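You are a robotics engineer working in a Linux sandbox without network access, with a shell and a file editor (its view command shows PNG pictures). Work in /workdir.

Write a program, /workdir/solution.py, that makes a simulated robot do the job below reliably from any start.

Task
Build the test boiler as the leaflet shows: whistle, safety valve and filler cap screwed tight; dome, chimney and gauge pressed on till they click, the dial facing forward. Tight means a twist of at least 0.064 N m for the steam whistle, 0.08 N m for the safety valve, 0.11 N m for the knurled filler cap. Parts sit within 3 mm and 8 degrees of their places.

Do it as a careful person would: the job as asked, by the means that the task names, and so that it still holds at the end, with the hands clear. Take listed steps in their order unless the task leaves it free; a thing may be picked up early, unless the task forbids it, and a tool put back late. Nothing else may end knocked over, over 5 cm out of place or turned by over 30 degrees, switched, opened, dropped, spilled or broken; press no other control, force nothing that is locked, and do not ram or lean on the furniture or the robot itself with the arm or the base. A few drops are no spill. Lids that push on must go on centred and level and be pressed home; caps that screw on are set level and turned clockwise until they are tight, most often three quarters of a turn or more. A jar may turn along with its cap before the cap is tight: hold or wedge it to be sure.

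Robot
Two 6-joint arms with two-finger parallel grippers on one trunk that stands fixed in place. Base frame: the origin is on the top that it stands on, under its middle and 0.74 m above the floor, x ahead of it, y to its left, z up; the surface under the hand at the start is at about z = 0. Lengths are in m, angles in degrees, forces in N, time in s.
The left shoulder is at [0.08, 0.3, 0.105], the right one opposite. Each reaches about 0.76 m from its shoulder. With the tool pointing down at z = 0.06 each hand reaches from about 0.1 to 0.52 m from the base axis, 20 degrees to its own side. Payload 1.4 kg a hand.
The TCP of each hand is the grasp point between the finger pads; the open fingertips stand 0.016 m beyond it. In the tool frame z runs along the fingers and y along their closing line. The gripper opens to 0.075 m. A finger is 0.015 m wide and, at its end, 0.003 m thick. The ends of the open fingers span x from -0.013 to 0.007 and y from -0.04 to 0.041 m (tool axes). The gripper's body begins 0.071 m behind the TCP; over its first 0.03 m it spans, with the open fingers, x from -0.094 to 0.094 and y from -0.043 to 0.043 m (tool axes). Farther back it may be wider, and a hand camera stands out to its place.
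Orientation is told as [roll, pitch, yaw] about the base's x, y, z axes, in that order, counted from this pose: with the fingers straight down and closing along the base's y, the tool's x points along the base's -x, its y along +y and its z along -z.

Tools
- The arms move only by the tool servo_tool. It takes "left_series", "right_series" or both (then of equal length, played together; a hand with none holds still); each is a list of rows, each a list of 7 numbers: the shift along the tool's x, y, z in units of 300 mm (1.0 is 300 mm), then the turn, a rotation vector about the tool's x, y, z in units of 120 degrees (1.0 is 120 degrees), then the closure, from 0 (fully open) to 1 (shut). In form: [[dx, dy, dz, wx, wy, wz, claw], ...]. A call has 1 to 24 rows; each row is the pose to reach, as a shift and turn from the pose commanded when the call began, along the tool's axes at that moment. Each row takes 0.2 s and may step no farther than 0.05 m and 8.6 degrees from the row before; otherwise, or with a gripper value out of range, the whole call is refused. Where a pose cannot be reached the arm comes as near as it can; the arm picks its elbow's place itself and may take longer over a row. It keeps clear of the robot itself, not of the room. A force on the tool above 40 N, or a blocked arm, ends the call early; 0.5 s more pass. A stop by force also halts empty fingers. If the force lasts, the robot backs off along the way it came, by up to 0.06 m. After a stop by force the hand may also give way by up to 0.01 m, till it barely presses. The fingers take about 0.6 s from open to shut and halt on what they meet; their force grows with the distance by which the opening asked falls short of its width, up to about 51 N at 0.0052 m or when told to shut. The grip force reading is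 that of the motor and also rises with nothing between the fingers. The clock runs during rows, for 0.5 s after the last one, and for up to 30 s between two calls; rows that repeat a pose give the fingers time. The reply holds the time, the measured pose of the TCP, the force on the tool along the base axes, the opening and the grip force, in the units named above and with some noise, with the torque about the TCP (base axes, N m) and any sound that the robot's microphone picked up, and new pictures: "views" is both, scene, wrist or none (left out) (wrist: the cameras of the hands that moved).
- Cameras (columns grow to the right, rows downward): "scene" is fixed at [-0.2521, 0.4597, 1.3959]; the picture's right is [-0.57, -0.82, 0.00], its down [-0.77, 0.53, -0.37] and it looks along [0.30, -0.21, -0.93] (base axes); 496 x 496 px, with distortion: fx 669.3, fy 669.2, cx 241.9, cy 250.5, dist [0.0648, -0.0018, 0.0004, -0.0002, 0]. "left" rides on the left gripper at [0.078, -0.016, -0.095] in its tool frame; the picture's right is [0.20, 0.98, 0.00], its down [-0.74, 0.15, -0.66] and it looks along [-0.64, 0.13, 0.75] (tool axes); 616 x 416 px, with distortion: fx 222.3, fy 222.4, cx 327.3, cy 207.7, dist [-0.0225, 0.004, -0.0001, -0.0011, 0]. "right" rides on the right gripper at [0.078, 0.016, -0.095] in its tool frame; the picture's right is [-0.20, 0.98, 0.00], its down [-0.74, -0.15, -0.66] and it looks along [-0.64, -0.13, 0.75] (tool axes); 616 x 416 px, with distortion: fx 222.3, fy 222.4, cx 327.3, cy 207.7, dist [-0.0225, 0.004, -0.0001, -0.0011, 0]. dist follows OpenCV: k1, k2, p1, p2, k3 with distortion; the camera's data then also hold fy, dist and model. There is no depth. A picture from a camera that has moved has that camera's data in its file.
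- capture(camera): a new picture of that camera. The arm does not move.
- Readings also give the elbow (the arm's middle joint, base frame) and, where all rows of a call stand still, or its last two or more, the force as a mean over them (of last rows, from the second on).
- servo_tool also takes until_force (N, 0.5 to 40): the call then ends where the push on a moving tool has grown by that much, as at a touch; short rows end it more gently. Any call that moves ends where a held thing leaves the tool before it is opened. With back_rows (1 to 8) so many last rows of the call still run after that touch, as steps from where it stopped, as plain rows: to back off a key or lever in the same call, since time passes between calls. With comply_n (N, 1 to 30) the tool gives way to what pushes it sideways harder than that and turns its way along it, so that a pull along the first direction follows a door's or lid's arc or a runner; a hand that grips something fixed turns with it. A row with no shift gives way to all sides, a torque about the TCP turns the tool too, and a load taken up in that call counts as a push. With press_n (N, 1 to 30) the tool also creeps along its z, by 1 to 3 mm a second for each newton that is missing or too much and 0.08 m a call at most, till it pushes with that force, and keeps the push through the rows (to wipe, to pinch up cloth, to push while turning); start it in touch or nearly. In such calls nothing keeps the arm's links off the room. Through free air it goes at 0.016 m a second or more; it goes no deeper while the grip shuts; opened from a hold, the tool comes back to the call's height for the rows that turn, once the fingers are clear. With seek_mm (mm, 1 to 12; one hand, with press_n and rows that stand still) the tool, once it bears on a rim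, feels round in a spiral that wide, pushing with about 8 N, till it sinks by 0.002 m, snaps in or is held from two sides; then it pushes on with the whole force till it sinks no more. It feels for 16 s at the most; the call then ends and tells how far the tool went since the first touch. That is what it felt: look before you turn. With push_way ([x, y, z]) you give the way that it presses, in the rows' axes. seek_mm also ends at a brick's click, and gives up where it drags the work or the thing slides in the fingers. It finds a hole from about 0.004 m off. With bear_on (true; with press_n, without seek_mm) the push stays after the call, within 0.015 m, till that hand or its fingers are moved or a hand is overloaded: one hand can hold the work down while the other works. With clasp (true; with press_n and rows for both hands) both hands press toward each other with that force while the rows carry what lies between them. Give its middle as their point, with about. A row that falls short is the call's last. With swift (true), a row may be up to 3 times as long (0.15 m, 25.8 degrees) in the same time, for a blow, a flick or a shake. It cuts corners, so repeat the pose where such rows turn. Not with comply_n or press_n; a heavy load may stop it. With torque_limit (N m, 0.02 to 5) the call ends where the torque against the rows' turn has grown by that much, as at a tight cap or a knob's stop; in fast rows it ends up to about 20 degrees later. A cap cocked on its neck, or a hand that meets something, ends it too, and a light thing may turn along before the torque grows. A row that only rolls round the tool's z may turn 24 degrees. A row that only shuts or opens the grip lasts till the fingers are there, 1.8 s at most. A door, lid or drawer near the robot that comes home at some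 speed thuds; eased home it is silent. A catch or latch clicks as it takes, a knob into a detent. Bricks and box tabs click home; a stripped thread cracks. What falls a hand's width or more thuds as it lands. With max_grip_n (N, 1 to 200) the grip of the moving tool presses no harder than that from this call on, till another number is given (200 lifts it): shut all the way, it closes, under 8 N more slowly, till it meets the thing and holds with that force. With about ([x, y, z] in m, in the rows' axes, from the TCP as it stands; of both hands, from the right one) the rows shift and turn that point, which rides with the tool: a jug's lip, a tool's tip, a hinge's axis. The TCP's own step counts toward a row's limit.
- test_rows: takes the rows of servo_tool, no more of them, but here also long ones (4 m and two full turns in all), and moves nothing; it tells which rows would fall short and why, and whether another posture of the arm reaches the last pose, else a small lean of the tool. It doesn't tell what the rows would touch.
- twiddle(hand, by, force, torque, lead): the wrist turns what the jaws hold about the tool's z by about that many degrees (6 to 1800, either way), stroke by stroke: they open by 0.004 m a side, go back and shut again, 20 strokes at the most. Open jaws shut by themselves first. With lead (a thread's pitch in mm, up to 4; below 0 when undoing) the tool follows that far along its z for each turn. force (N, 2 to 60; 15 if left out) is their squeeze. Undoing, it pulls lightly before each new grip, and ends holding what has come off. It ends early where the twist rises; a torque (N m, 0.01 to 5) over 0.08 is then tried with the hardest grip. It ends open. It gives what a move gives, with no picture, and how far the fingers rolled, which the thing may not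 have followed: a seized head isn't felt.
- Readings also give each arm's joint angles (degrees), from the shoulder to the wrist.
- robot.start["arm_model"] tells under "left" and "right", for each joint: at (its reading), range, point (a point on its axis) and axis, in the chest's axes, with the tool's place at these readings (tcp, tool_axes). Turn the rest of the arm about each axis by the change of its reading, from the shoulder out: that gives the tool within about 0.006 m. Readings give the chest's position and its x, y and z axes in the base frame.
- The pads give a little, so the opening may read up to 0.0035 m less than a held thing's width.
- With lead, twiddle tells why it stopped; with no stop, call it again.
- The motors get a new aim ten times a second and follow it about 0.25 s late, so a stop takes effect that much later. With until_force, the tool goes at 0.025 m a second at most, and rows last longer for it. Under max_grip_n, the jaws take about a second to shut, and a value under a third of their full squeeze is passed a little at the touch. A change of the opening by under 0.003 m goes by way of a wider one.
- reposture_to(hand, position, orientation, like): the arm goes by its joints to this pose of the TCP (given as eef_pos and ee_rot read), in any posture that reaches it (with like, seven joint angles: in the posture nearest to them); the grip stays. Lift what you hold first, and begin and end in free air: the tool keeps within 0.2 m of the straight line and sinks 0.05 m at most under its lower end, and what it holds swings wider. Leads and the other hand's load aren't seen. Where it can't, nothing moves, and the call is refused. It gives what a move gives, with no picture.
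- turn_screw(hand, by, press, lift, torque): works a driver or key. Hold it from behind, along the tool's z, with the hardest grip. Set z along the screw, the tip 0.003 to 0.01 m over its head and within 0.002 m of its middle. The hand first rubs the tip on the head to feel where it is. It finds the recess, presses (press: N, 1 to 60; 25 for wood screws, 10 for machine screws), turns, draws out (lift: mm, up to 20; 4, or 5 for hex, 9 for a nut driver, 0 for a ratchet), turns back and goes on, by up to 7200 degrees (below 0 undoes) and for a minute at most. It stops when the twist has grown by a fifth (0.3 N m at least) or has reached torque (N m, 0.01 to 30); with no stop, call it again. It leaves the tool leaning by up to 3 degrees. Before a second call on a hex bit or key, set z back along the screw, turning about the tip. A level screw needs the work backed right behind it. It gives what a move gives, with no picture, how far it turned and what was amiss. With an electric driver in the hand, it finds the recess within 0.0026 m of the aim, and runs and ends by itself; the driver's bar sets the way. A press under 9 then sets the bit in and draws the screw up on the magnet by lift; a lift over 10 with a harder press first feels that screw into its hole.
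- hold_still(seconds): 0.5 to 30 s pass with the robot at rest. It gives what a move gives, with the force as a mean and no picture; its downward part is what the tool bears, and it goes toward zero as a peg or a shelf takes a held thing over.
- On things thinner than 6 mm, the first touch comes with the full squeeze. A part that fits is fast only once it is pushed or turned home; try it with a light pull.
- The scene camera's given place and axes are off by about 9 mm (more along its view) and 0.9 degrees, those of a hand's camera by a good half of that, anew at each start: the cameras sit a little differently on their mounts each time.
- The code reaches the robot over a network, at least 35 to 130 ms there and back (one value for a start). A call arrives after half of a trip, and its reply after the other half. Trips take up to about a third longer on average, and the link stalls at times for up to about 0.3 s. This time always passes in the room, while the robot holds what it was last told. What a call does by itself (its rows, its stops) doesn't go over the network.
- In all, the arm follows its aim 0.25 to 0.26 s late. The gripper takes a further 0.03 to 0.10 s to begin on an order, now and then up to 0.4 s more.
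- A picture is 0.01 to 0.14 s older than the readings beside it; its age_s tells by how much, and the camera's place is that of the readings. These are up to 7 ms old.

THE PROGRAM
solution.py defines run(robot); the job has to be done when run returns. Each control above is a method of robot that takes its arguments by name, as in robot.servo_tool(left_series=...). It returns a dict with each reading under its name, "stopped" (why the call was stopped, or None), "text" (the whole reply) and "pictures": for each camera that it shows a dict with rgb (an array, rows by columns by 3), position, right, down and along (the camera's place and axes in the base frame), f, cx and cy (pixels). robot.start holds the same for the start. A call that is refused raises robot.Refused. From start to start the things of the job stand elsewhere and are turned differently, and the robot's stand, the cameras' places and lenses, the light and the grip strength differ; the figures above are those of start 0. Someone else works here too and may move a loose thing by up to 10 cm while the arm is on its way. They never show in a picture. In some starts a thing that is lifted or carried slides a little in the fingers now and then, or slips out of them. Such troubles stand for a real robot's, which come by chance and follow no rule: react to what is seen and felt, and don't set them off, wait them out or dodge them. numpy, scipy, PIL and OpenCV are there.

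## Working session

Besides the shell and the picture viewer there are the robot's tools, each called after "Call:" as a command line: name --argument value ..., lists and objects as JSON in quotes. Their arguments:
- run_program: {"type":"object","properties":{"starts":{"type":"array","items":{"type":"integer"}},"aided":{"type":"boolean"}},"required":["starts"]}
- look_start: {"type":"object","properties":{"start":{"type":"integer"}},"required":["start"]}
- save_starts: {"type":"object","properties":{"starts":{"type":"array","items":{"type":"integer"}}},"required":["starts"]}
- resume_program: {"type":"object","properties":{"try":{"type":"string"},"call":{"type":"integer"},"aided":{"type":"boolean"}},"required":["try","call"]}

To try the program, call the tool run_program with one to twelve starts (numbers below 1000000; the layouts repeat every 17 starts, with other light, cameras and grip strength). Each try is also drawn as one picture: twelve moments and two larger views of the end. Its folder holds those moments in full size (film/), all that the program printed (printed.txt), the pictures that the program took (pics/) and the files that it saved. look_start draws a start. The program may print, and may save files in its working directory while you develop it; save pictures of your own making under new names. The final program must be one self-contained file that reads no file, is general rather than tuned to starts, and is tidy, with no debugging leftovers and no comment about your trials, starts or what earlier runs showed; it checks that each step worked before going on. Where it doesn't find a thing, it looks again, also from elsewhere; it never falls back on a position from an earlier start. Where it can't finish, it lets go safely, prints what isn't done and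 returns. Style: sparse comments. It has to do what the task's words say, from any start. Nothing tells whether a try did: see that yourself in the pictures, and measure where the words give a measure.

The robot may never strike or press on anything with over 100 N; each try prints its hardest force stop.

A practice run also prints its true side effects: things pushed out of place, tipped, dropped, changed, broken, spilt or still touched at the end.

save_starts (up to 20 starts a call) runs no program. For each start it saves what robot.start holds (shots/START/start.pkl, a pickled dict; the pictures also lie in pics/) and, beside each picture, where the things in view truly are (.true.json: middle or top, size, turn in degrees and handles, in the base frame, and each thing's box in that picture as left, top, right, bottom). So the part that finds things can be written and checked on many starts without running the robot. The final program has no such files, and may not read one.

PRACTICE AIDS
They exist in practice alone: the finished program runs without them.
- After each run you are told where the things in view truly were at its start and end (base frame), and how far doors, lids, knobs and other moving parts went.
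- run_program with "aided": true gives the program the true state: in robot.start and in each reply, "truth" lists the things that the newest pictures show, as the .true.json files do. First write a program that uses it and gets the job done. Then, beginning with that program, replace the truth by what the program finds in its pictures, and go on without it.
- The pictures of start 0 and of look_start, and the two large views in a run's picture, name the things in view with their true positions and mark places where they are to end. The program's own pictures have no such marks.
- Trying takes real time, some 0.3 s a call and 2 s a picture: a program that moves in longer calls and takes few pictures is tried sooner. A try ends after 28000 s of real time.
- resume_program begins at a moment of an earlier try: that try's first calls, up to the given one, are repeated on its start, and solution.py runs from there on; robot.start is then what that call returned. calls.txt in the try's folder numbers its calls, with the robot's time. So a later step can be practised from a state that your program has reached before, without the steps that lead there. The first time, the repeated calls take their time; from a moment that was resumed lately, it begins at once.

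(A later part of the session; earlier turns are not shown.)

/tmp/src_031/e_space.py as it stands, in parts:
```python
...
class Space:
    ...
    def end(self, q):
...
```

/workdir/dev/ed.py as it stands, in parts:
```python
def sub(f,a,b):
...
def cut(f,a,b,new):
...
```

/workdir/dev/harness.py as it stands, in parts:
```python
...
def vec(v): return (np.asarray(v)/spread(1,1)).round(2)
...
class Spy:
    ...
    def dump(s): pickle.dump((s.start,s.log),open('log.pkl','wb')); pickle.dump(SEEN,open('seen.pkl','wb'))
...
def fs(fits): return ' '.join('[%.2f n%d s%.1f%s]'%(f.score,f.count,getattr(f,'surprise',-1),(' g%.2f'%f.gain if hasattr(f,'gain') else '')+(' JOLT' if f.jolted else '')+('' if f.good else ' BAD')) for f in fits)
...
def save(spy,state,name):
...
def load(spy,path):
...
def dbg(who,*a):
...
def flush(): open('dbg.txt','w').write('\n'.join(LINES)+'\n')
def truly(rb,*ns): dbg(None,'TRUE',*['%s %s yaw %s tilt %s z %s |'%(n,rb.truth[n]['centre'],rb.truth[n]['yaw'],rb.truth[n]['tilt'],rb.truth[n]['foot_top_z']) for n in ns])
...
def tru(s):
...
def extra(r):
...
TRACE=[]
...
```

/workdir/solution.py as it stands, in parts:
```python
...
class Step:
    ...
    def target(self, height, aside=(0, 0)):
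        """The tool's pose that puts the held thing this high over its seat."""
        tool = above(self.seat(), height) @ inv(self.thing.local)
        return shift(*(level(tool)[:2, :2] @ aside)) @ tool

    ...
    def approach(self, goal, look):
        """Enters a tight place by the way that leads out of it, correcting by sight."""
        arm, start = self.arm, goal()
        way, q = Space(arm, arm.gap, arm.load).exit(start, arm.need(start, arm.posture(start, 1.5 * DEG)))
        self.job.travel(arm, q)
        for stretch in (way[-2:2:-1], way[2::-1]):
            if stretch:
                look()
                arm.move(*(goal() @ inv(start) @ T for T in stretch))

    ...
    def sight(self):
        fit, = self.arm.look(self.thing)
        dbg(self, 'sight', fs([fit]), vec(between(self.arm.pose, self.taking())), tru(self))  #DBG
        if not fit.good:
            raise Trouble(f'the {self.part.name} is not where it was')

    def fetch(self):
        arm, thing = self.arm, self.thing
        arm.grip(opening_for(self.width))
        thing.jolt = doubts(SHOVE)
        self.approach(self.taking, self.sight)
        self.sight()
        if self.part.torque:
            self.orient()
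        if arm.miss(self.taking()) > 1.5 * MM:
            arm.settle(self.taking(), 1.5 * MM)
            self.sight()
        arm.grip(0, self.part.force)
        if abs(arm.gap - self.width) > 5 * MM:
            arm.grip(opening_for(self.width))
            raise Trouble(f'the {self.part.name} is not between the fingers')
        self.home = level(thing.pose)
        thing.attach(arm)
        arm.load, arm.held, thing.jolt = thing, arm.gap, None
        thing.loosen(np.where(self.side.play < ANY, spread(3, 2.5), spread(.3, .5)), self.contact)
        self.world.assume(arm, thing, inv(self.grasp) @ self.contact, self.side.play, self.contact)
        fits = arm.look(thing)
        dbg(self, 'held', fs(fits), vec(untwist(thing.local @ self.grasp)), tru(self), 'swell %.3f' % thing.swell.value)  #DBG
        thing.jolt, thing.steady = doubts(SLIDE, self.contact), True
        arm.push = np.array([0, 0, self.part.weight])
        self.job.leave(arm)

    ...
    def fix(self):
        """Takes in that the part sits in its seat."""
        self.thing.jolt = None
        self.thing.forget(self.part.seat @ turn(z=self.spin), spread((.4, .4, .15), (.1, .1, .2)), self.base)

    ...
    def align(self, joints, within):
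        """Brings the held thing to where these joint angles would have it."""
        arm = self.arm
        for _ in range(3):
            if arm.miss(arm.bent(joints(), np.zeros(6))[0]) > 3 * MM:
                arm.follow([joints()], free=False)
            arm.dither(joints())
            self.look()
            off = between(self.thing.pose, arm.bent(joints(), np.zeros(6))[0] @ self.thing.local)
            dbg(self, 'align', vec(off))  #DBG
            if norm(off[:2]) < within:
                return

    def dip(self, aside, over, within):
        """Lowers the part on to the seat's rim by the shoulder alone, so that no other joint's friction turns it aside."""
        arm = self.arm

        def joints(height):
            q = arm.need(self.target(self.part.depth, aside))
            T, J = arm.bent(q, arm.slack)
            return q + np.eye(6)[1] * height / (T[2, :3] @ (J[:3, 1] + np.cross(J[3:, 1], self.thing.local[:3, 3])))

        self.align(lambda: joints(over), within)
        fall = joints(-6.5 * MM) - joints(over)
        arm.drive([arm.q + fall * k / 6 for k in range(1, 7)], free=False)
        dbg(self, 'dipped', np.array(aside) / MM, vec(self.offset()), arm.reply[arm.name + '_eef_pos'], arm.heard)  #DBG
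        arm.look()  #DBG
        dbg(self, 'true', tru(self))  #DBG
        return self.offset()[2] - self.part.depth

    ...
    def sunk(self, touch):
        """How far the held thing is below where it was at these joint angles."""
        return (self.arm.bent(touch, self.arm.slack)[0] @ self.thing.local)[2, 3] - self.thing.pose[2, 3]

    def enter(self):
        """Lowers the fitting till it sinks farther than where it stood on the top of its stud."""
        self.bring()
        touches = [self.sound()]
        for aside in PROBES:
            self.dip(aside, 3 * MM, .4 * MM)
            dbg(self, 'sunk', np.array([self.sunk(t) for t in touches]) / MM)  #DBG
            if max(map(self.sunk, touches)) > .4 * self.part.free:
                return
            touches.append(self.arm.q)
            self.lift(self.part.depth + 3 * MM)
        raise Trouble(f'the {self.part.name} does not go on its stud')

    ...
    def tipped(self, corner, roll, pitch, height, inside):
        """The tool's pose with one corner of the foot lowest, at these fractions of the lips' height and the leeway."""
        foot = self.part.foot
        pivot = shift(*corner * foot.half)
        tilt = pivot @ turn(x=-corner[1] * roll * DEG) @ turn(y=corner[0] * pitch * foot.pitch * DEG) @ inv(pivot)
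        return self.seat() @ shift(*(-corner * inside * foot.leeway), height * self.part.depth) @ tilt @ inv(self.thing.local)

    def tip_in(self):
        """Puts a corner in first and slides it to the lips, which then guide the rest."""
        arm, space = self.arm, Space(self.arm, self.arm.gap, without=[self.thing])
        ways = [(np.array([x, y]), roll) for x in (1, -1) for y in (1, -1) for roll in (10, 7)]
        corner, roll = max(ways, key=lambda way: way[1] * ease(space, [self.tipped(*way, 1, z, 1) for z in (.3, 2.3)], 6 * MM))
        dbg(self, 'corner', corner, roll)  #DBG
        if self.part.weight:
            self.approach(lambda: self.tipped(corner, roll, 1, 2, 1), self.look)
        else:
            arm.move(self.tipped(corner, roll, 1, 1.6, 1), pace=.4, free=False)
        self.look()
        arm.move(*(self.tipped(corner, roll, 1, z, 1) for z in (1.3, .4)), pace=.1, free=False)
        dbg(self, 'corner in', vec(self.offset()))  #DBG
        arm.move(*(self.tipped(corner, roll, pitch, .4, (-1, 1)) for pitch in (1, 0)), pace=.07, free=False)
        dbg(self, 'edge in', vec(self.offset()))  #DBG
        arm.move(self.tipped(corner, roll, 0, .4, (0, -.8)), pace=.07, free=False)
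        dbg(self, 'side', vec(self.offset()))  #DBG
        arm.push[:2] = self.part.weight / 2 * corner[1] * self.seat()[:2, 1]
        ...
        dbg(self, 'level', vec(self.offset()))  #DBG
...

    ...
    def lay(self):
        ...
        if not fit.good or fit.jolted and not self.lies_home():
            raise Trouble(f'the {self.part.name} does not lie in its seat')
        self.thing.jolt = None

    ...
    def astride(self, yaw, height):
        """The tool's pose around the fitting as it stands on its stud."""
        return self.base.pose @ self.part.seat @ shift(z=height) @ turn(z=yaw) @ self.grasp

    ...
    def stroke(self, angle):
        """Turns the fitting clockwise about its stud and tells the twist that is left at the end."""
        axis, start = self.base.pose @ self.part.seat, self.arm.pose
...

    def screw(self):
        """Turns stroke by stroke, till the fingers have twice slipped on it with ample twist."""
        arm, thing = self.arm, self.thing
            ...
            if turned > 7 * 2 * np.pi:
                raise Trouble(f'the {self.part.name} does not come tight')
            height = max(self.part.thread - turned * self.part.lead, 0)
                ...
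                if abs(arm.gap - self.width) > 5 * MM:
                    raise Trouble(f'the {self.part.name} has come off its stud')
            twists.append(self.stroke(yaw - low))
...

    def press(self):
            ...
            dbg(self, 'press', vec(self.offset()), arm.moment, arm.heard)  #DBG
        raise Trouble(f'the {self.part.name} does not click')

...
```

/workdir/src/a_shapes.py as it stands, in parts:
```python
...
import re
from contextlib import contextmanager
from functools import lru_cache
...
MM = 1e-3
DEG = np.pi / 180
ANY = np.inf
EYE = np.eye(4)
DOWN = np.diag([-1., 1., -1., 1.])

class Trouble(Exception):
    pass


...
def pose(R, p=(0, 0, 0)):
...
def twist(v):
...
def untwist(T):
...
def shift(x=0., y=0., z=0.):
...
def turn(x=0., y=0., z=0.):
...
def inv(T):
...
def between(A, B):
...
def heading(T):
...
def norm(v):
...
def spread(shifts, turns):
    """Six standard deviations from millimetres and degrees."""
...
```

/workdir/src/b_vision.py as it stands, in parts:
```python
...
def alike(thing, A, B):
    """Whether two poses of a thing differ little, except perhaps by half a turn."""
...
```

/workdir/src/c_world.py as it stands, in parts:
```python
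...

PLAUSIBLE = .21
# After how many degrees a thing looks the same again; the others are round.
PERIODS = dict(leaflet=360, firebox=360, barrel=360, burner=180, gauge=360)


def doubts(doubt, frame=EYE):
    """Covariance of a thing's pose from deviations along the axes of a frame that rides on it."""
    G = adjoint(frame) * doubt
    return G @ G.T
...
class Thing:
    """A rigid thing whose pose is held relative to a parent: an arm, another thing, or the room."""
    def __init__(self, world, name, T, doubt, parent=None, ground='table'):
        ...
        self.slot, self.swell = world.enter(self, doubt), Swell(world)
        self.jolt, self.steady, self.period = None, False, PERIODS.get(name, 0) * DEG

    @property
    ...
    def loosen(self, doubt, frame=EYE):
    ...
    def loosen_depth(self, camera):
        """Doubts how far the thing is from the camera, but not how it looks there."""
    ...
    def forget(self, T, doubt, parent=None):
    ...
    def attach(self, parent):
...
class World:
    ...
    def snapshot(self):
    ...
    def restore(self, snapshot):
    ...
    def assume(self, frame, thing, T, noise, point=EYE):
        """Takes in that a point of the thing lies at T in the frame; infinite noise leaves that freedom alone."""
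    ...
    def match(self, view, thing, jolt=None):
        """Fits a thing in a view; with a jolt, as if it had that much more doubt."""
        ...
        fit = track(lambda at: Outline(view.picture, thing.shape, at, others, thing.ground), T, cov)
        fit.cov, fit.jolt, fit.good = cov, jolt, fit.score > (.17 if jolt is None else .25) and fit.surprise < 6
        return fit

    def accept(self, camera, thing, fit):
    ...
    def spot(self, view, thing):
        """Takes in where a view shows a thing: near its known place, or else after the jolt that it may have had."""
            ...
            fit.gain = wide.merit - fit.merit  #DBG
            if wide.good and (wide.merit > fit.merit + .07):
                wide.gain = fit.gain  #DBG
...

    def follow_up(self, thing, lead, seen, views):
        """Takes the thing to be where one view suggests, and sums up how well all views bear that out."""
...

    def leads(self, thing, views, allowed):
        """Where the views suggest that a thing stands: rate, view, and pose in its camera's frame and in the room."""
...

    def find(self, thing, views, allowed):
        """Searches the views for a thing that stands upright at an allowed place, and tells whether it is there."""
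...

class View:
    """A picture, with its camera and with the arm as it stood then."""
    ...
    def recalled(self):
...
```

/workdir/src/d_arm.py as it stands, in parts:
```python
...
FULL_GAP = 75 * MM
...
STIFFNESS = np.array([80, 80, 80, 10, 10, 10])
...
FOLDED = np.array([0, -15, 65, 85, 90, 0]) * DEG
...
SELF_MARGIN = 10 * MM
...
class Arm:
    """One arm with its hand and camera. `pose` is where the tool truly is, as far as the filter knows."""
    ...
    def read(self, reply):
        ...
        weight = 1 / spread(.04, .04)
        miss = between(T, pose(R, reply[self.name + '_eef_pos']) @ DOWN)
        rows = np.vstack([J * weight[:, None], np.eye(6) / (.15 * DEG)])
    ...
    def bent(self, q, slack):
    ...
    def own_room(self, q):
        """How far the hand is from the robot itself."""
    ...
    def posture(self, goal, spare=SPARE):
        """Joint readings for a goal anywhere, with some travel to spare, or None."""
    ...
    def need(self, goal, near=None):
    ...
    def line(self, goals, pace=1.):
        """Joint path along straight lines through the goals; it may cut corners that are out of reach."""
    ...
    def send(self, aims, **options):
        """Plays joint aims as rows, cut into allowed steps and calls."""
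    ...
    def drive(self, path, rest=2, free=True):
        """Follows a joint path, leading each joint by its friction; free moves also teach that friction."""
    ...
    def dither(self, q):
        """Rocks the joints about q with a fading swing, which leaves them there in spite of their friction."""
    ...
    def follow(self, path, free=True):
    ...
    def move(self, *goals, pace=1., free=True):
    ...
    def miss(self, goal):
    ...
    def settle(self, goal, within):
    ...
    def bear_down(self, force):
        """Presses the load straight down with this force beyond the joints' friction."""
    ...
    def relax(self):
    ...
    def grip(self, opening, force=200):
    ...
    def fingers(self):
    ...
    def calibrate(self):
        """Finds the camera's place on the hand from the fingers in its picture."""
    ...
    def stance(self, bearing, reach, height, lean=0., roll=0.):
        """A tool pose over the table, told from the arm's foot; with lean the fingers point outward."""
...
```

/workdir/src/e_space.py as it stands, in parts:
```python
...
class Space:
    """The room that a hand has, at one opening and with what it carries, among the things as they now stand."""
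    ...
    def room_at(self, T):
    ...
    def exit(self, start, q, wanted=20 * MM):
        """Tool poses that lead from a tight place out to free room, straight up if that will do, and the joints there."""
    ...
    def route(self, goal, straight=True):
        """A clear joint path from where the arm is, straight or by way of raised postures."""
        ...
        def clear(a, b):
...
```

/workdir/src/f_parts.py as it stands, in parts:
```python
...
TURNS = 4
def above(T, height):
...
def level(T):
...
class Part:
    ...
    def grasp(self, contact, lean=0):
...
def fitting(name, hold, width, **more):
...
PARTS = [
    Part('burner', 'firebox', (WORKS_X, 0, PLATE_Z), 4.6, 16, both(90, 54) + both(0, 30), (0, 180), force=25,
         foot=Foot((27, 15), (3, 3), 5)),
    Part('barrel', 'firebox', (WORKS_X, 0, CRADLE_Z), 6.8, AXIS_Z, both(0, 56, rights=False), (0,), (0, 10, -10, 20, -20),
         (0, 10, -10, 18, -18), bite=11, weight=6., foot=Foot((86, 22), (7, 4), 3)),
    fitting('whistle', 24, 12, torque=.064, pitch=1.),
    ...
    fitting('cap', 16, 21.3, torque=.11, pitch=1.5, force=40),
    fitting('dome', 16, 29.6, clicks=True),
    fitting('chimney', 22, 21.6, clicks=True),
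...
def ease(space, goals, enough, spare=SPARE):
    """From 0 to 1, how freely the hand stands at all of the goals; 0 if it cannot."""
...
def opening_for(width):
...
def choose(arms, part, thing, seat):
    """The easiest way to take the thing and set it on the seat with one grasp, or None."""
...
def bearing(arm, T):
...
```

```bash
cd /workdir; cat > /tmp/e5.py <<'E'
exec(open('/workdir/dev/ed.py').read())
sub('src/f_parts.py',"fitting('dome', 16, 29.6,","fitting('dome', 14.5, 29.6,")
cut('src/c_world.py','PLAUSIBLE = .21','def doubts','''# After how many degrees a thing looks the same again; the others are round.
PERIODS = dict(leaflet=360, firebox=360, barrel=360, burner=180, gauge=360)
# The share of a thing's edges that a picture may match by chance.
CHANCE = dict(firebox=.33, gauge=.33)


''')
sub('src/c_world.py',"        self.jolt, self.steady, self.period = None, False, PERIODS.get(name, 0) * DEG\n","        self.jolt, self.steady, self.lost, self.period = None, False, False, PERIODS.get(name, 0) * DEG\n")
sub('src/c_world.py',"""        fit.cov, fit.jolt, fit.good = cov, jolt, fit.score > (.17 if jolt is None else .25) and fit.surprise < 6
""","""        chance = CHANCE.get(thing.name, .21)
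        fit.cov, fit.jolt, fit.good = cov, jolt, fit.score > chance + (-.04 if jolt is None else .03) and fit.surprise < 6
        fit.shown = min(fit.count / (50 + 1500 * np.ptp(thing.shape.bounds[:, 0])), 1) * (fit.count > 20)
        fit.evidence = (fit.merit - chance) * fit.shown
""")
sub('src/c_world.py',"wide.merit > fit.merit + .07","wide.merit > fit.merit + .09 or not fit.good")
cut('src/c_world.py','    def follow_up(','    def leads(','''    def follow_up(self, thing, lead, seen, views, rise):
        """Takes the thing to be where one view suggests, and sums up how well all views bear that out."""
        evidence = 0.
        for view in [lead] + [view for view in views if view is not lead]:
            with view.recalled():
                if view is lead:
                    thing.forget(view.camera.pose @ seen, spread((200, 200, rise), (.1, .1, 90 if thing.period else 3)))
                    self.assume(view.camera, thing, seen, spread((4, 4, ANY), (ANY, ANY, 6)))
                fit = self.match(view, thing)
                evidence += fit.evidence
                TRACE.append('%d/%d' % (100 * fit.merit, fit.count) if fit.count else '-')  #DBG
                if fit.good and fit.evidence > 0:
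                    self.accept(view.camera, thing, fit)
                elif view is lead:
                    return -1.
        return evidence

''')
cut('src/c_world.py','    def find(self','class View:','''    def find(self, thing, views, allowed, rise=.3, least=.12):
        """Searches the views for a thing that stands upright at an allowed place; its floor is sure to `rise` mm."""
        before, best, tried = self.snapshot(), None, []
        thing.forget(shift(9), np.zeros(6))
        leads = self.leads(thing, views, allowed)
        for rate, view, seen, T in leads:
            if len(tried) >= 4 or best and rate < .7 * leads[0][0]:
                break
            if any(alike(thing, T, other) for other in tried):
                continue
            tried.append(T)
            for yaw in (0, np.pi) if thing.period > np.pi and thing.name != 'leaflet' else (0,):
                TRACE.clear()  #DBG
                self.restore(before)
                evidence = self.follow_up(thing, view, seen @ turn(z=yaw), views, rise)
                dbg(None, 'lead', thing.name, '%.2f' % rate, vec(untwist(thing.pose))[[0, 1, 5]].round(), 'ev %.2f' % evidence, *TRACE)  #DBG
                if evidence > least:
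                    best, least = self.snapshot(), evidence
        self.restore(best or before)
        if best:
            self.things[thing.name], thing.lost = thing, False
        return bool(best)

    def recheck(self, view, thing):
        """Takes in a view of a loose thing, searching all around if it matches poorly. Tells whether it has been moved."""
        fit, place = self.match(view, thing), thing.pose
        if fit.shown > .6 and fit.merit < .5:
            if self.find(thing, [view], around(place, .14), 2, max(fit.evidence, 0) + .13):
                return True
        if fit.good and fit.evidence > .05:
            self.accept(view.camera, thing, fit)
        return False


def around(T, radius):
    return lambda places: (norm(places[:, :2] - T[:2, 3]) < radius) & (places[:, 0] > .03)


''')
E
python3 /tmp/e5.py
cat > src/h_step.py <<'E'
# ---------------------------------------------------------------- one part, from where it stands to its seat

# Where to try next after landing on the rim, along the tool's x and y: the camera is least sure along x.
PROBES = np.array([(0, 0), (0, 0), (1, 0), (-1, 0), (0, 1), (0, -1), (1.9, .6), (-1.9, -.6), (.6, -1.9), (-.6, 1.9),
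                   (1.5, -1.4), (-1.5, 1.4)]) * MM
SLIDE = spread((4, .15, 4.5), (.3, 4.5, .5))
SHOVE = spread((8, 8, .3), (.1, .1, 8))
PRESS = 16


class Step:
    def __init__(self, job, part, plan):
        self.job, self.world, self.part = job, job.world, part
        self.thing, self.base = job.things[part.name], job.things[part.base]
        self.arm, self.grasp, self.contact, self.spin = plan.arm, plan.grasp, plan.contact, plan.spin
        self.side, self.width = plan.side, plan.side.width
        self.home, self.tilt, self.reviewed, self.turned = job.homes[part.name], EYE, False, 0.

    def seat(self):
        return self.base.pose @ self.part.seat @ turn(z=self.spin)

    def target(self, height, aside=(0, 0)):
        """The tool's pose that puts the held thing this high over its seat."""
        tool = above(self.seat(), height) @ self.tilt @ inv(self.thing.local)
        return shift(*(level(tool)[:2, :2] @ aside)) @ tool

    def offset(self):
        return between(self.seat(), self.thing.pose)

    def photograph(self):
        """Takes a picture; the first one at a place also shows whether anything there has been moved."""
        self.arm.look()
        if not self.reviewed:
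            self.reviewed = True
            self.job.review(self.arm.view)

    def look(self):
        self.photograph()
        fits = [self.world.spot(self.arm.view, thing) for thing in (*self.job.works, self.thing)]
        dbg(self, 'look', fs(fits), 'off', vec(self.offset()), tru(self), 'hand', vec(untwist(self.thing.local @ self.grasp)) if self.arm.load else '')  #DBG
        if fits[0].shown > .6 and not fits[0].good:
            self.job.works[0].lost = True
            raise Trouble('the firebox is not where it was')
        if self.arm.load and not fits[-1].good:
            raise Trouble(f'the {self.part.name} has shifted in the fingers')
        return fits

    def approach(self, goal, look):
        """Enters a tight place by the way that leads out of it, correcting by sight."""
        arm, start = self.arm, goal()
        q = arm.posture(start, 1.5 * DEG)
        if q is None or arm.own_room(q) < 0:
            raise Trouble(f'the {arm.name} arm cannot reach its goal')
        space = Space(arm, arm.gap, arm.load)
        way, q = space.exit(start, q)
        self.job.travel(arm, q)
        for stretch in (way[-2:2:-1], way[2::-1]):
            if stretch:
                look()
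                arm.move(*(goal() @ inv(start) @ T for T in stretch))

    # ---- taking

    def taking(self):
        return level(self.thing.pose) @ self.grasp

    def sight(self):
        self.photograph()
        before = self.thing.pose
        fit = self.world.spot(self.arm.view, self.thing)
        dbg(self, 'sight', fs([fit]), vec(between(self.arm.pose, self.taking())), tru(self))  #DBG
        self.thing.lost = not fit.good
        if not fit.good or fit.jolted and norm((self.thing.pose - before)[:2, 3]) > 6 * MM:
            raise Trouble(f'the {self.part.name} is not where it was')

    def fetch(self):
        arm, thing = self.arm, self.thing
        arm.grip(opening_for(self.width))
        thing.jolt = doubts(SHOVE)
        self.approach(self.taking, self.sight)
        self.sight()
        if self.part.torque:
            self.orient()
        if arm.miss(self.taking()) > 1.5 * MM:
            arm.settle(self.taking(), 1.5 * MM)
            self.sight()
        arm.grip(0, self.part.force)
        if abs(arm.gap - self.width) > 5 * MM:
            arm.grip(opening_for(self.width))
            thing.lost = True
            raise Trouble(f'the {self.part.name} is not between the fingers')
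        if thing.parent is None:
            self.home = level(thing.pose)
        thing.attach(arm)
        arm.load, arm.held, thing.jolt = thing, arm.gap, None
        thing.loosen(np.where(self.side.play < ANY, spread(3, 2.5), spread(.3, .5)), self.contact)
        self.world.assume(arm, thing, inv(self.grasp) @ self.contact, self.side.play, self.contact)
        fits = arm.look(thing)
        dbg(self, 'held', fs(fits), vec(untwist(thing.local @ self.grasp)), tru(self), 'swell %.3f' % thing.swell.value)  #DBG
        thing.jolt = doubts(SLIDE + spread(0, (0 if self.side.rights else 2, 0, 0)), self.contact)
        thing.steady, self.reviewed = True, False
        arm.push = np.array([0, 0, self.part.weight])
        self.job.leave(arm)
        fits = arm.look(thing)
        dbg(self, 'lifted', fs(fits), vec(untwist(thing.local @ self.grasp)), tru(self))  #DBG
        if fits[0].jolted:
            self.job.leave(arm)

    def orient(self):
        before = self.thing.local
        self.arm.orient(self.thing)
        change = inv(self.thing.local) @ before
        self.grasp, self.contact = change @ self.grasp, change @ self.contact
        self.spin -= heading(change)

    def release(self, parent, opening):
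        arm, thing = self.arm, self.thing
        thing.attach(parent)
        thing.loosen(spread(.5, .7))
        thing.jolt, thing.steady, arm.load = doubts(spread(3, 3)), False, None
        if arm.push.any():
            arm.push = np.zeros(3)
            arm.drive([arm.q], free=False)
        arm.grip(min(opening, FULL_GAP))

    def let_go(self):
        self.release(self.base, self.width + self.part.release)
        self.thing.ground = 'wood'

    def put_back(self):
        arm, thing = self.arm, self.thing
        self.job.leave(arm)
        self.approach(lambda: above(self.home, 5 * MM) @ inv(thing.local), lambda: arm.look(thing))
        arm.push = np.zeros(3)
        arm.move(above(self.home, -3 * MM) @ inv(thing.local), pace=.1, free=False)
        self.release(None, opening_for(self.width))
        thing.forget(self.home, spread((4, 4, 1), (.1, .1, 4)))
        thing.ground = 'tray'

    def fix(self):
        """Takes in that the part sits in its seat."""
        self.thing.jolt = None
        self.thing.forget(self.part.seat @ turn(z=self.spin), spread((.4, .4, .15), (.1, .1, .2)), self.base)

    # ---- finding the seat

    def give_way(self):
        """Tilts the part a little on its seat where the wrist would be at the end of its travel."""
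        axis = inv(self.seat())[:3, :3] @ turn(z=bearing(self.arm, self.target(0)))[:3, 1]
        for angle in (0, 1.5, -1.5, 3, -3, 4.5, -4.5):
            self.tilt = twist(np.r_[0, 0, 0, axis * angle * DEG])
            if all(self.arm.posture(self.target(height), 2.5 * DEG) is not None for height in (0, self.part.depth + 6 * MM)):
                dbg(self, 'tilt', angle) if angle else 0  #DBG
                return
        raise Trouble(f'the {self.arm.name} arm cannot reach the seat')

    def bring(self):
        self.give_way()
        self.approach(lambda: self.target(self.part.depth + 6 * MM), self.look)
        self.look()
        if Space(self.arm, self.arm.gap, without=[self.thing]).room_at(self.target(0)) < 0:
            raise Trouble(f'the hand has no room to set the {self.part.name}')

    def align(self, joints, within):
        """Brings the held thing to where these joint angles would have it."""
        arm = self.arm
        for _ in range(3):
            if arm.miss(arm.bent(joints(), np.zeros(6))[0]) > 3 * MM:
                arm.follow([joints()], free=False)
            arm.dither(joints())
            self.look()
            off = between(self.thing.pose, arm.bent(joints(), np.zeros(6))[0] @ self.thing.local)
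            dbg(self, 'align', vec(off))  #DBG
            if norm(off[:2]) < within:
                return

    def dip(self, aside, over, within):
        """Lowers the part on to the seat's rim by the shoulder alone, so that no other joint's friction turns it aside."""
        arm = self.arm
        self.give_way()

        def lever(q):
            T, J = arm.bent(q, arm.slack)
            return T[2, :3] @ (J[:3, 1] + np.cross(J[3:, 1], self.thing.local[:3, 3]))

        def joints(height):
            q = arm.need(self.target(self.part.depth, aside))
            return q + np.eye(6)[1] * height / lever(q)

        self.align(lambda: joints(over), within)
        fall = joints(-5.5 * MM - 3 * lever(arm.q) ** 2 / STIFFNESS[1]) - joints(max(over, self.offset()[2] - self.part.depth))
        arm.drive([arm.q + fall * k / 6 for k in range(1, 7)], free=False)
        dbg(self, 'dipped', np.array(aside) / MM, vec(self.offset()), arm.reply[arm.name + '_eef_pos'], arm.heard)  #DBG
        arm.look()  #DBG
        dbg(self, 'true', tru(self))  #DBG
        return self.offset()[2] - self.part.depth

    def lift(self, height):
        self.arm.move(above(self.arm.pose, height - self.offset()[2]), pace=.2, free=False)

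    def touch_rim(self, give):
        """Takes in that the part stands on the rim: the touch tells the depth that one camera cannot."""
        self.thing.loosen_depth(self.arm.camera)
        rim = above(self.part.seat @ turn(z=self.spin), self.part.depth - give)
        self.world.assume(self.base, self.thing, rim, spread((ANY, ANY, .4), ANY))
        dbg(self, 'sounded', vec(self.offset()), tru(self))  #DBG

    def sound(self):
        """Stands the part on the rim beside its seat, and tells the joint angles there."""
        for _ in range(2):
            felt = self.dip(np.array([4, 4] if self.part.foot else [0, 4.5]) * MM, 5 * MM, 1.2 * MM)
            self.touch_rim(.5 * MM)
            touch = self.arm.q
            self.lift(self.part.depth + 4 * MM)
            if abs(felt) < 4 * MM:
                break
        return touch

    def sunk(self, touch):
        """How far the held thing is below where it was at these joint angles."""
        return (self.arm.bent(touch, self.arm.slack)[0] @ self.thing.local)[2, 3] - self.thing.pose[2, 3]

    def enter(self):
        """Lowers the fitting till it sinks farther than where it stood on the top of its stud."""
        self.bring()
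        touches = [self.sound()]
        for aside in PROBES:
            self.dip(aside, 3 * MM, .4 * MM)
            dbg(self, 'sunk', np.array([self.sunk(t) for t in touches]) / MM)  #DBG
            if max(map(self.sunk, touches)) > .45 * self.part.free:
                return
            touches.append(self.arm.q)
            self.lift(self.part.depth + 3 * MM)
        raise Trouble(f'the {self.part.name} does not go on its stud')

    # ---- parts that lie in their seats

    def tipped(self, corner, roll, pitch, height, inside):
        """The tool's pose with one corner of the foot lowest, at these fractions of the lips' height and the leeway."""
        foot = self.part.foot
        pivot = shift(*corner * foot.half)
        tilt = pivot @ turn(x=-corner[1] * roll * DEG) @ turn(y=corner[0] * pitch * foot.pitch * DEG) @ inv(pivot)
        return self.seat() @ shift(*(-corner * inside * foot.leeway), height * self.part.depth) @ tilt @ inv(self.thing.local)

    def tip_in(self):
        """Puts a corner in first and slides it to the lips, which then guide the rest."""
        arm, space = self.arm, Space(self.arm, self.arm.gap, without=[self.thing])
        ways = [(np.array([x, y]), roll) for x in (1, -1) for y in (1, -1) for roll in (10, 7)]
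        corner, roll = max(ways, key=lambda way: way[1] * ease(space, [self.tipped(*way, 1, z, 1) for z in (.3, 2.3)], 6 * MM))
        dbg(self, 'corner', corner, roll)  #DBG
        if self.part.weight:
            self.approach(lambda: self.tipped(corner, roll, 1, 2, 1), self.look)
        else:
            arm.move(self.tipped(corner, roll, 1, 1.6, 1), pace=.4, free=False)
        self.look()
        arm.move(*(self.tipped(corner, roll, 1, z, 1) for z in (1.3, .4)), pace=.1, free=False)
        dbg(self, 'corner in', vec(self.offset()))  #DBG
        arm.move(*(self.tipped(corner, roll, pitch, .4, (-1, 1)) for pitch in (1, 0)), pace=.07, free=False)
        dbg(self, 'edge in', vec(self.offset()))  #DBG
        arm.move(self.tipped(corner, roll, 0, .4, (0, -.8)), pace=.07, free=False)
        dbg(self, 'side', vec(self.offset()))  #DBG
        arm.push[:2] = self.part.weight / 2 * corner[1] * self.seat()[:2, 1]
        arm.move(*(self.tipped(corner, 0, 0, z, (0, -.4)) for z in (.3, -.15)), pace=.1, free=False)
        dbg(self, 'level', vec(self.offset()))  #DBG
        arm.push[:2] = 0
        arm.move(self.target(-1.5 * MM), pace=.1, free=False)

    def lies_home(self):
        off = self.offset()
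        return (abs(off[:2]) < self.part.foot.leeway + 2 * MM).all() and \
            off[2] + abs(off[[4, 3]]) @ self.part.foot.half < .65 * self.part.depth

    def lay(self):
        for _ in range(3):
            if not self.part.weight:
                self.bring()
                self.sound()
            self.tip_in()
            self.look()
            if self.lies_home():
                break
            self.lift(self.part.depth + 6 * MM)
        else:
            raise Trouble(f'the {self.part.name} does not go into its seat')
        self.let_go()
        self.job.leave(self.arm)
        self.fix()
        self.thing.jolt = doubts(spread(3, 4))
        fit = self.look()[-1]
        if not fit.good or fit.jolted and not self.lies_home():
            self.thing.lost = not fit.good
            raise Trouble(f'the {self.part.name} does not lie in its seat')
        self.thing.jolt = None

    # ---- fittings that screw on

    def astride(self, yaw):
        """The tool's pose around the fitting as it stands on its stud."""
        return self.base.pose @ self.part.seat @ shift(z=self.proud()) @ turn(z=yaw) @ self.grasp

    def proud(self):
        return max(self.part.thread - self.turned * self.part.lead, 0)

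    def sweep(self, margin):
        """The ends of the widest stroke that leaves the hand this much room, or as much as it has at the start."""
        arm, space = self.arm, Space(self.arm, self.width + self.part.release, without=[self.thing])

        def room(yaw):
            goals = [above(self.astride(yaw), height - self.proud()) for height in (0, 5 * MM)]
            joints = [arm.posture(goal, 3 * DEG) for goal in goals]
            if any(q is None for q in joints):
                return -np.inf
            return min(*map(space.room_at, goals), *(arm.own_room(q) - SELF_MARGIN for q in joints))

        ends, margin = [self.spin, self.spin], min(margin, room(self.spin) - .5 * MM)
        for _ in range(14):
            for k, step in enumerate((-10 * DEG, 10 * DEG)):
                if ends[1] - ends[0] < 155 * DEG and room(ends[k] + 1.5 * step) > margin:
                    ends[k] += step
        if ends[1] - ends[0] < 25 * DEG:
            raise Trouble(f'the hand has no room to turn the {self.part.name}')
        return ends

    def stroke(self, angle):
        """Turns the fitting clockwise about its stud and tells the twist that is left at the end."""
        axis, start = self.base.pose @ self.part.seat, self.arm.pose
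        turns = np.linspace(0, -angle, int(angle / (7.5 * DEG)) + 2)[1:]
        self.arm.move(*(axis @ shift(z=t * self.part.lead) @ turn(z=t) @ inv(axis) @ start for t in turns), pace=1.3, free=False)
        self.turned += angle
        return self.arm.moment[2]

    def tighten(self, low, high):
        """Turns stroke by stroke, till the fingers have twice slipped on it with ample twist."""
        arm, yaw, twists, firm = self.arm, self.spin, [], 0
        dbg(self, 'sweep', round(low / DEG), round(yaw / DEG), round(high / DEG))  #DBG
        while firm < 2:
            if self.turned > 2 * TURNS * 2 * np.pi:
                raise Trouble(f'the {self.part.name} does not come tight')
            if not arm.load:
                self.thing.local = self.part.seat @ shift(z=self.proud())
                wanted = 0 if firm else TURNS * 2 * np.pi - self.turned
                start, yaw = yaw, min(low + max(wanted, 0) + 45 * DEG, high)
                arm.move(*map(self.astride, np.linspace(start, yaw, int(abs(yaw - start) / (7.5 * DEG)) + 2)[1:]), pace=1.3)
                if len(twists) in (0, 1, 2, 5):
                    fits = arm.look(*self.job.works)
                    dbg(self, 'back', fs(fits), vec(between(arm.pose, self.astride(yaw))), tru(self))  #DBG
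                arm.settle(self.astride(yaw), 2 * MM)
                arm.grip(0, self.part.force)
                if abs(arm.gap - self.width) > 5 * MM:
                    arm.grip(self.width + self.part.release)
                    self.thing.lost = True
                    raise Trouble(f'the {self.part.name} has come off its stud')
            twists.append(self.stroke(yaw - low))
            yaw = low
            firm = firm + 1 if twists[-1] - min(np.median(twists[:5]), .08) > 1.35 * self.part.torque else 0
            dbg(self, 'stroke', round(self.turned / DEG), arm.moment, ((arm.aim - arm.q) / DEG).round(2)[5], firm, extra(arm.reply))  #DBG
            self.let_go() if arm.load else arm.grip(self.width + self.part.release)

    def screw(self):
        arm = self.arm
        self.enter()
        arm.move(self.target(self.part.thread - 1.5 * MM), pace=.06, free=False)
        square = norm(between(self.thing.local @ self.part.grasp(self.contact), EYE) / spread(4, 6)) < 1
        self.grasp = self.part.grasp(self.contact)
        ends = self.sweep(6 * MM)
        if not square or self.spin - ends[0] < 15 * DEG:
            self.let_go()
        for margin in (9 * MM, 12 * MM, None):
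            try:
                self.tighten(*ends)
                break
            except (Stopped, Slipped):
                self.let_go() if arm.load else arm.grip(self.width + self.part.release)
                self.job.leave(arm)
                if margin is None:
                    raise Hopeless(f'the {self.part.name} cannot be turned home')
                self.approach(lambda: self.astride(self.spin), lambda: arm.look(*self.job.works))
                ends = self.sweep(margin)
        self.fix()
        self.job.leave(arm)

    # ---- fittings that click on

    def clicked(self):
        sounds = [sound for sound in self.arm.heard if sound in ('snap', 'click', 'pop')]
        return bool(sounds) and sounds[-1] != 'pop'

    def press(self):
        arm = self.arm
        self.bring()
        arm.heard.clear()
        for k, aside in enumerate(PROBES * (1.2 if self.part.name == 'gauge' else 1.8)):
            self.dip(aside, 3 * MM, .7 * MM)
            for _ in range(3):
                height, home = self.offset()[2], self.clicked()
                arm.bear_down(PRESS)
                dbg(self, 'press', vec(self.offset()), arm.moment, arm.heard)  #DBG
                if home or height - self.offset()[2] < MM:
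                    break
            arm.relax()
            if self.clicked():
                break
            if k < 2 and self.offset()[2] > .45 * self.part.depth:
                self.touch_rim(.8 * MM)
            self.lift(self.part.depth + 3 * MM)
        else:
            raise Trouble(f'the {self.part.name} does not click')
        self.let_go()
        self.fix()
        self.job.leave(arm)
        self.thing.loosen(spread(0, (0, 0, 4)))
        self.look()
        if not self.clicked() or self.thing.period and abs(self.offset()[5]) > 6 * DEG:
            raise Trouble(f'the {self.part.name} does not sit as it should')

    def carry_out(self):
        self.fetch()
        save(self.arm.robot, (self.job, self), self.thing.name + '_held')  #DBG
        if self.part.torque:
            self.screw()
        elif self.part.clicks:
            self.press()
        else:
            self.lay()
        self.arm.look()  #DBG
        truly(self.arm.robot, self.thing.name, self.base.name)  #DBG


E
cat > src/i_job.py <<'E'
# ---------------------------------------------------------------- the job

# Tool poses for a first and a second look over the table: x, y and heading toward the arm's own side, and z.
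LOOKOUTS = [[(.22, .3, 0, .14), (.22, .3, 45, .14), (.2, .24, 20, .14), (.165, .04, 0, .155)],
            [(.22, .3, 80, .135), (.165, .153, 0, .145), (.2, .17, -50, .15), (.28, .12, 10, .14)]]
# The large things first, for they hide the others or look like them.
SOUGHT = ('firebox', 'barrel', 'leaflet', 'burner', 'chimney', 'dome', 'valve', 'whistle', 'cap', 'gauge')
ATTEMPTS = 7


class Job:
    def __init__(self, robot):
        self.robot, self.world = robot, World()
        self.things, self.works, self.homes = self.world.things, [], {}
        self.working, self.step, self.to_do = None, None, list(PARTS)
        self.arms = [Arm(robot, self.world, name) for name in ('left', 'right')]
        self.unsure = [arm for arm in self.arms if not arm.calibrate().good]

    # ---- getting about

    def leave(self, arm):
        """Draws the hand out to free room."""
        for _ in range(4):
            try:
                way = Space(arm, arm.gap, arm.load).exit(arm.pose, arm.q)[0][1:]
                if way:
                    arm.move(*way, free=False)
                if arm.astray:
                    arm.dither(arm.q)
                return
            except Stopped:
                continue
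        raise Trouble(f'the {arm.name} hand cannot get clear')

    def travel(self, arm, q):
        if self.working not in (None, arm):
            self.park()
        self.working = arm
        for straight in (True, False):
            try:
                arm.follow(Space(arm, arm.gap, arm.load).route(q, straight))
                dbg(arm, 'travelled', ((q - arm.q) / DEG).round(1))  #DBG
                return
            except Stopped:
                self.leave(arm)
        raise Trouble(f'the {arm.name} arm is held up on its way')

    def park(self):
        self.leave(self.working)
        self.travel(self.working, FOLDED)

    # ---- finding things

    def view_from(self, arm, q):
        """A list with the view from these joint angles; it is empty if the arm cannot get there."""
        try:
            if q is not None:
                self.travel(arm, q)
                arm.look()
                return [arm.view]
        except Slipped:
            raise
        except Trouble as trouble:
            print(f'one look is left out: {trouble}')
        return []

    def survey(self):
        sought = [Thing(self.world, name, shift(9), np.zeros(6), ground='table' if name in ('firebox', 'leaflet') else 'tray')
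                  for name in SOUGHT]
        views = []
        for lookouts in LOOKOUTS:
            for arm in self.arms:
                for x, y, yaw, z in lookouts:
                    views += self.view_from(arm, arm.posture(shift(x, y * arm.outward, z) @ turn(z=yaw * arm.outward * DEG) @ DOWN))
                    if arm in self.unsure and arm.calibrate().good:
                        self.unsure.remove(arm)
            sought = [thing for thing in sought if not self.world.find(thing, views, around(EYE, .85))]
            if not sought:
                self.works = [self.things['firebox']]
                self.homes = {name: level(thing.pose) for name, thing in self.things.items()}
                return
        raise Hopeless('not found: ' + ', '.join(thing.name for thing in sought))

    def review(self, view):
        loose = [self.things[name] for name in SOUGHT if name != 'leaflet' and self.things[name].parent is None]
        moved = [thing.name for thing in loose if self.world.recheck(view, thing)]
        if moved:
            raise Trouble('moved: ' + ', '.join(moved))

    def vantages(self, arm, place):
        """Free postures that look at a place from various sides."""
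        space = Space(arm, arm.gap, arm.load)
        distance = norm((place[:3, 3] - arm.chain.points[0])[:2])
        for ahead, aside, roll in ((0, 0, 0), (-.06, .06, -35), (-.06, -.06, 35), (.08, 0, 0), (0, .13, -60), (0, -.13, 60)):
            angle = bearing(arm, place) + aside / max(distance, .2)
            if angle * arm.outward > max(bearing(arm, place) * arm.outward, 0) + .1 or distance > .7:
                angle = bearing(arm, place)
            for height, lean in ((.13, 0), (.16, 0), (.2, 15), (.24, 30)):
                goal = arm.stance(angle, np.clip(distance + ahead, .16, .42), height, lean * DEG, roll * DEG)
                q = arm.posture(goal)
                if q is not None and space.room_at(goal) > 20 * MM and arm.own_room(q) > 2 * SELF_MARGIN:
                    yield q
                    break

    def locate(self, thing):
        """Finds a thing again, looking from more and more sides."""
        place, views = thing.pose, []
        arms = sorted(self.arms, key=lambda arm: norm(place[:3, 3] - arm.chain.points[0]) - .15 * (arm is self.working))
        lookouts = [(arm, q) for arm in ([self.working] if self.working.load else arms) for q in self.vantages(arm, place)]
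        self.working.look()
        views.append(self.working.view)
        for arm, q in lookouts:
            views += self.view_from(arm, q)
            for landmark in self.works:
                if not landmark.lost and views[-1] is arm.view:
                    self.world.spot(arm.view, landmark)
            thing.jolt, thing.ground = None, 'table' if thing.name == 'firebox' else 'tray'
            if self.world.find(thing, views[-5:], around(place, .3), 3, .25):
                return
        raise Hopeless(f'the {thing.name} is not to be found')

    # ---- building

    def plan(self, part):
        thing = self.things[part.name]
        plan = choose(self.arms, part, thing, self.things[part.base].pose @ part.seat)
        if plan:
            return Step(self, part, plan)
        home = self.homes[part.name]
        plan = choose(self.arms, part, thing, home) if norm((thing.pose - home)[:2, 3]) > .02 else None
        if plan is None:
            raise Hopeless(f'no arm can take the {part.name} to its place')
        self.step = Step(self, part, plan)
        self.step.fetch()
        self.step.home = home @ turn(z=self.step.spin)
        self.step.put_back()
        raise Trouble(f'the {part.name} had to be brought nearer first')

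    def drop(self):
        """Takes in that the load has fallen out of the fingers."""
        arm, thing = self.working, self.working.load
        arm.load, arm.push, thing.steady, thing.lost = None, np.zeros(3), False, True
        thing.forget(shift(*thing.pose[:2, 3]) @ turn(z=heading(thing.pose)), spread((30, 30, 3), (.1, .1, 30)))
        arm.grip(FULL_GAP if thing.name == 'barrel' else opening_for(arm.held))

    def recover(self):
        """Gets back to empty hands in free room, with the places of all things known."""
        for _ in range(3):
            try:
                self.leave(self.working)
                for thing in [thing for thing in self.things.values() if thing.lost]:
                    self.locate(thing)
                if self.working.load:
                    self.step.put_back()
                    self.leave(self.working)
                return
            except Slipped:
                self.drop()
            except Trouble as trouble:
                print(trouble)
        raise Hopeless('the hand cannot be freed')

    def check_barrel(self):
        barrel = self.things['barrel']
        barrel.loosen(spread((.3, .3, 0), (0, 0, .15)))
        barrel.jolt = doubts(spread(3, 4))
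        before = self.world.snapshot()
        fit = self.working.look(*self.works)[-1]
        off = between(PARTS[1].seat, barrel.local)
        dbg(self.working, 'barrel', fs([fit]), vec(off))  #DBG
        if fit.jolted and norm(off / spread(4, 8)) > 1:
            print('the barrel seems to have shifted on its cradles')
        elif fit.jolted:
            self.world.restore(before)
        barrel.jolt = None

    def build(self):
        while self.to_do:
            part = self.to_do[0]
            for _ in range(ATTEMPTS):
                try:
                    self.step = self.plan(part)
                    dbg(self.step, 'PLAN', part.name, vec(untwist(self.step.grasp)), round(self.step.spin / DEG))  #DBG
                    self.step.carry_out()
                    break
                except Trouble as trouble:
                    print(trouble)
                    dbg(self.working, 'TROUBLE', trouble)  #DBG
                    if isinstance(trouble, Slipped):
                        self.drop()
                    self.recover()
            else:
                raise Hopeless(f'the {part.name} could not be fitted')
            self.to_do.pop(0)
            if part.name == 'barrel':
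                self.works.append(self.things['barrel'])
            elif part.base == 'barrel':
                self.check_barrel()
            save(self.robot, (self, None), part.name + '_done')  #DBG

    def finish(self):
        """Lets go of anything still held, low over what is beneath it, and folds the arm away."""
        arm = self.working
        if arm is None:
            return
        try:
            if arm.load:
                self.step.put_back()
        except Trouble:
            with suppress(Trouble):
                arm.send(arm.line([above(arm.pose, -arm.load.pose[2, 3])], .3), until_force=10)
        arm.load, arm.push = None, np.zeros(3)
        with suppress(Trouble):
            arm.grip(max(arm.opening, min(arm.gap + 12 * MM, FULL_GAP)))
            self.park()


def run(robot):
    robot = Spy(robot)  #DBG
    job = Job(robot)
    try:
        job.survey()
        save(robot, (job, None), 'surveyed')  #DBG
        job.build()
    except (Trouble, Hopeless) as trouble:
        print(f'giving up: {trouble}')
        dbg(None, 'GIVING UP', trouble)  #DBG
    except Exception:  #DBG
        __import__('traceback').print_exc(file=sys.stdout)  #DBG
    job.finish()
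    print('not done: ' + ', '.join(part.name for part in job.to_do) if job.to_do else 'the boiler is built')
    robot.dump(), flush()  #DBG
E
python3 - <<'E'
exec(open('/workdir/dev/ed.py').read())
sub('src/a_shapes.py',"class Trouble(Exception):\n    pass\n",'class Hopeless(Exception):\n    """The job cannot be finished."""\n\n\nclass Trouble(Exception):\n    """A step has gone wrong and may be tried again."""\n')
sub('src/a_shapes.py',"import contextmanager","import contextmanager, suppress")
E
sed -n 1,200p src/c_world.py | grep -n "def leads" 
```

```text
182:    def leads(self, thing, views, allowed):
```

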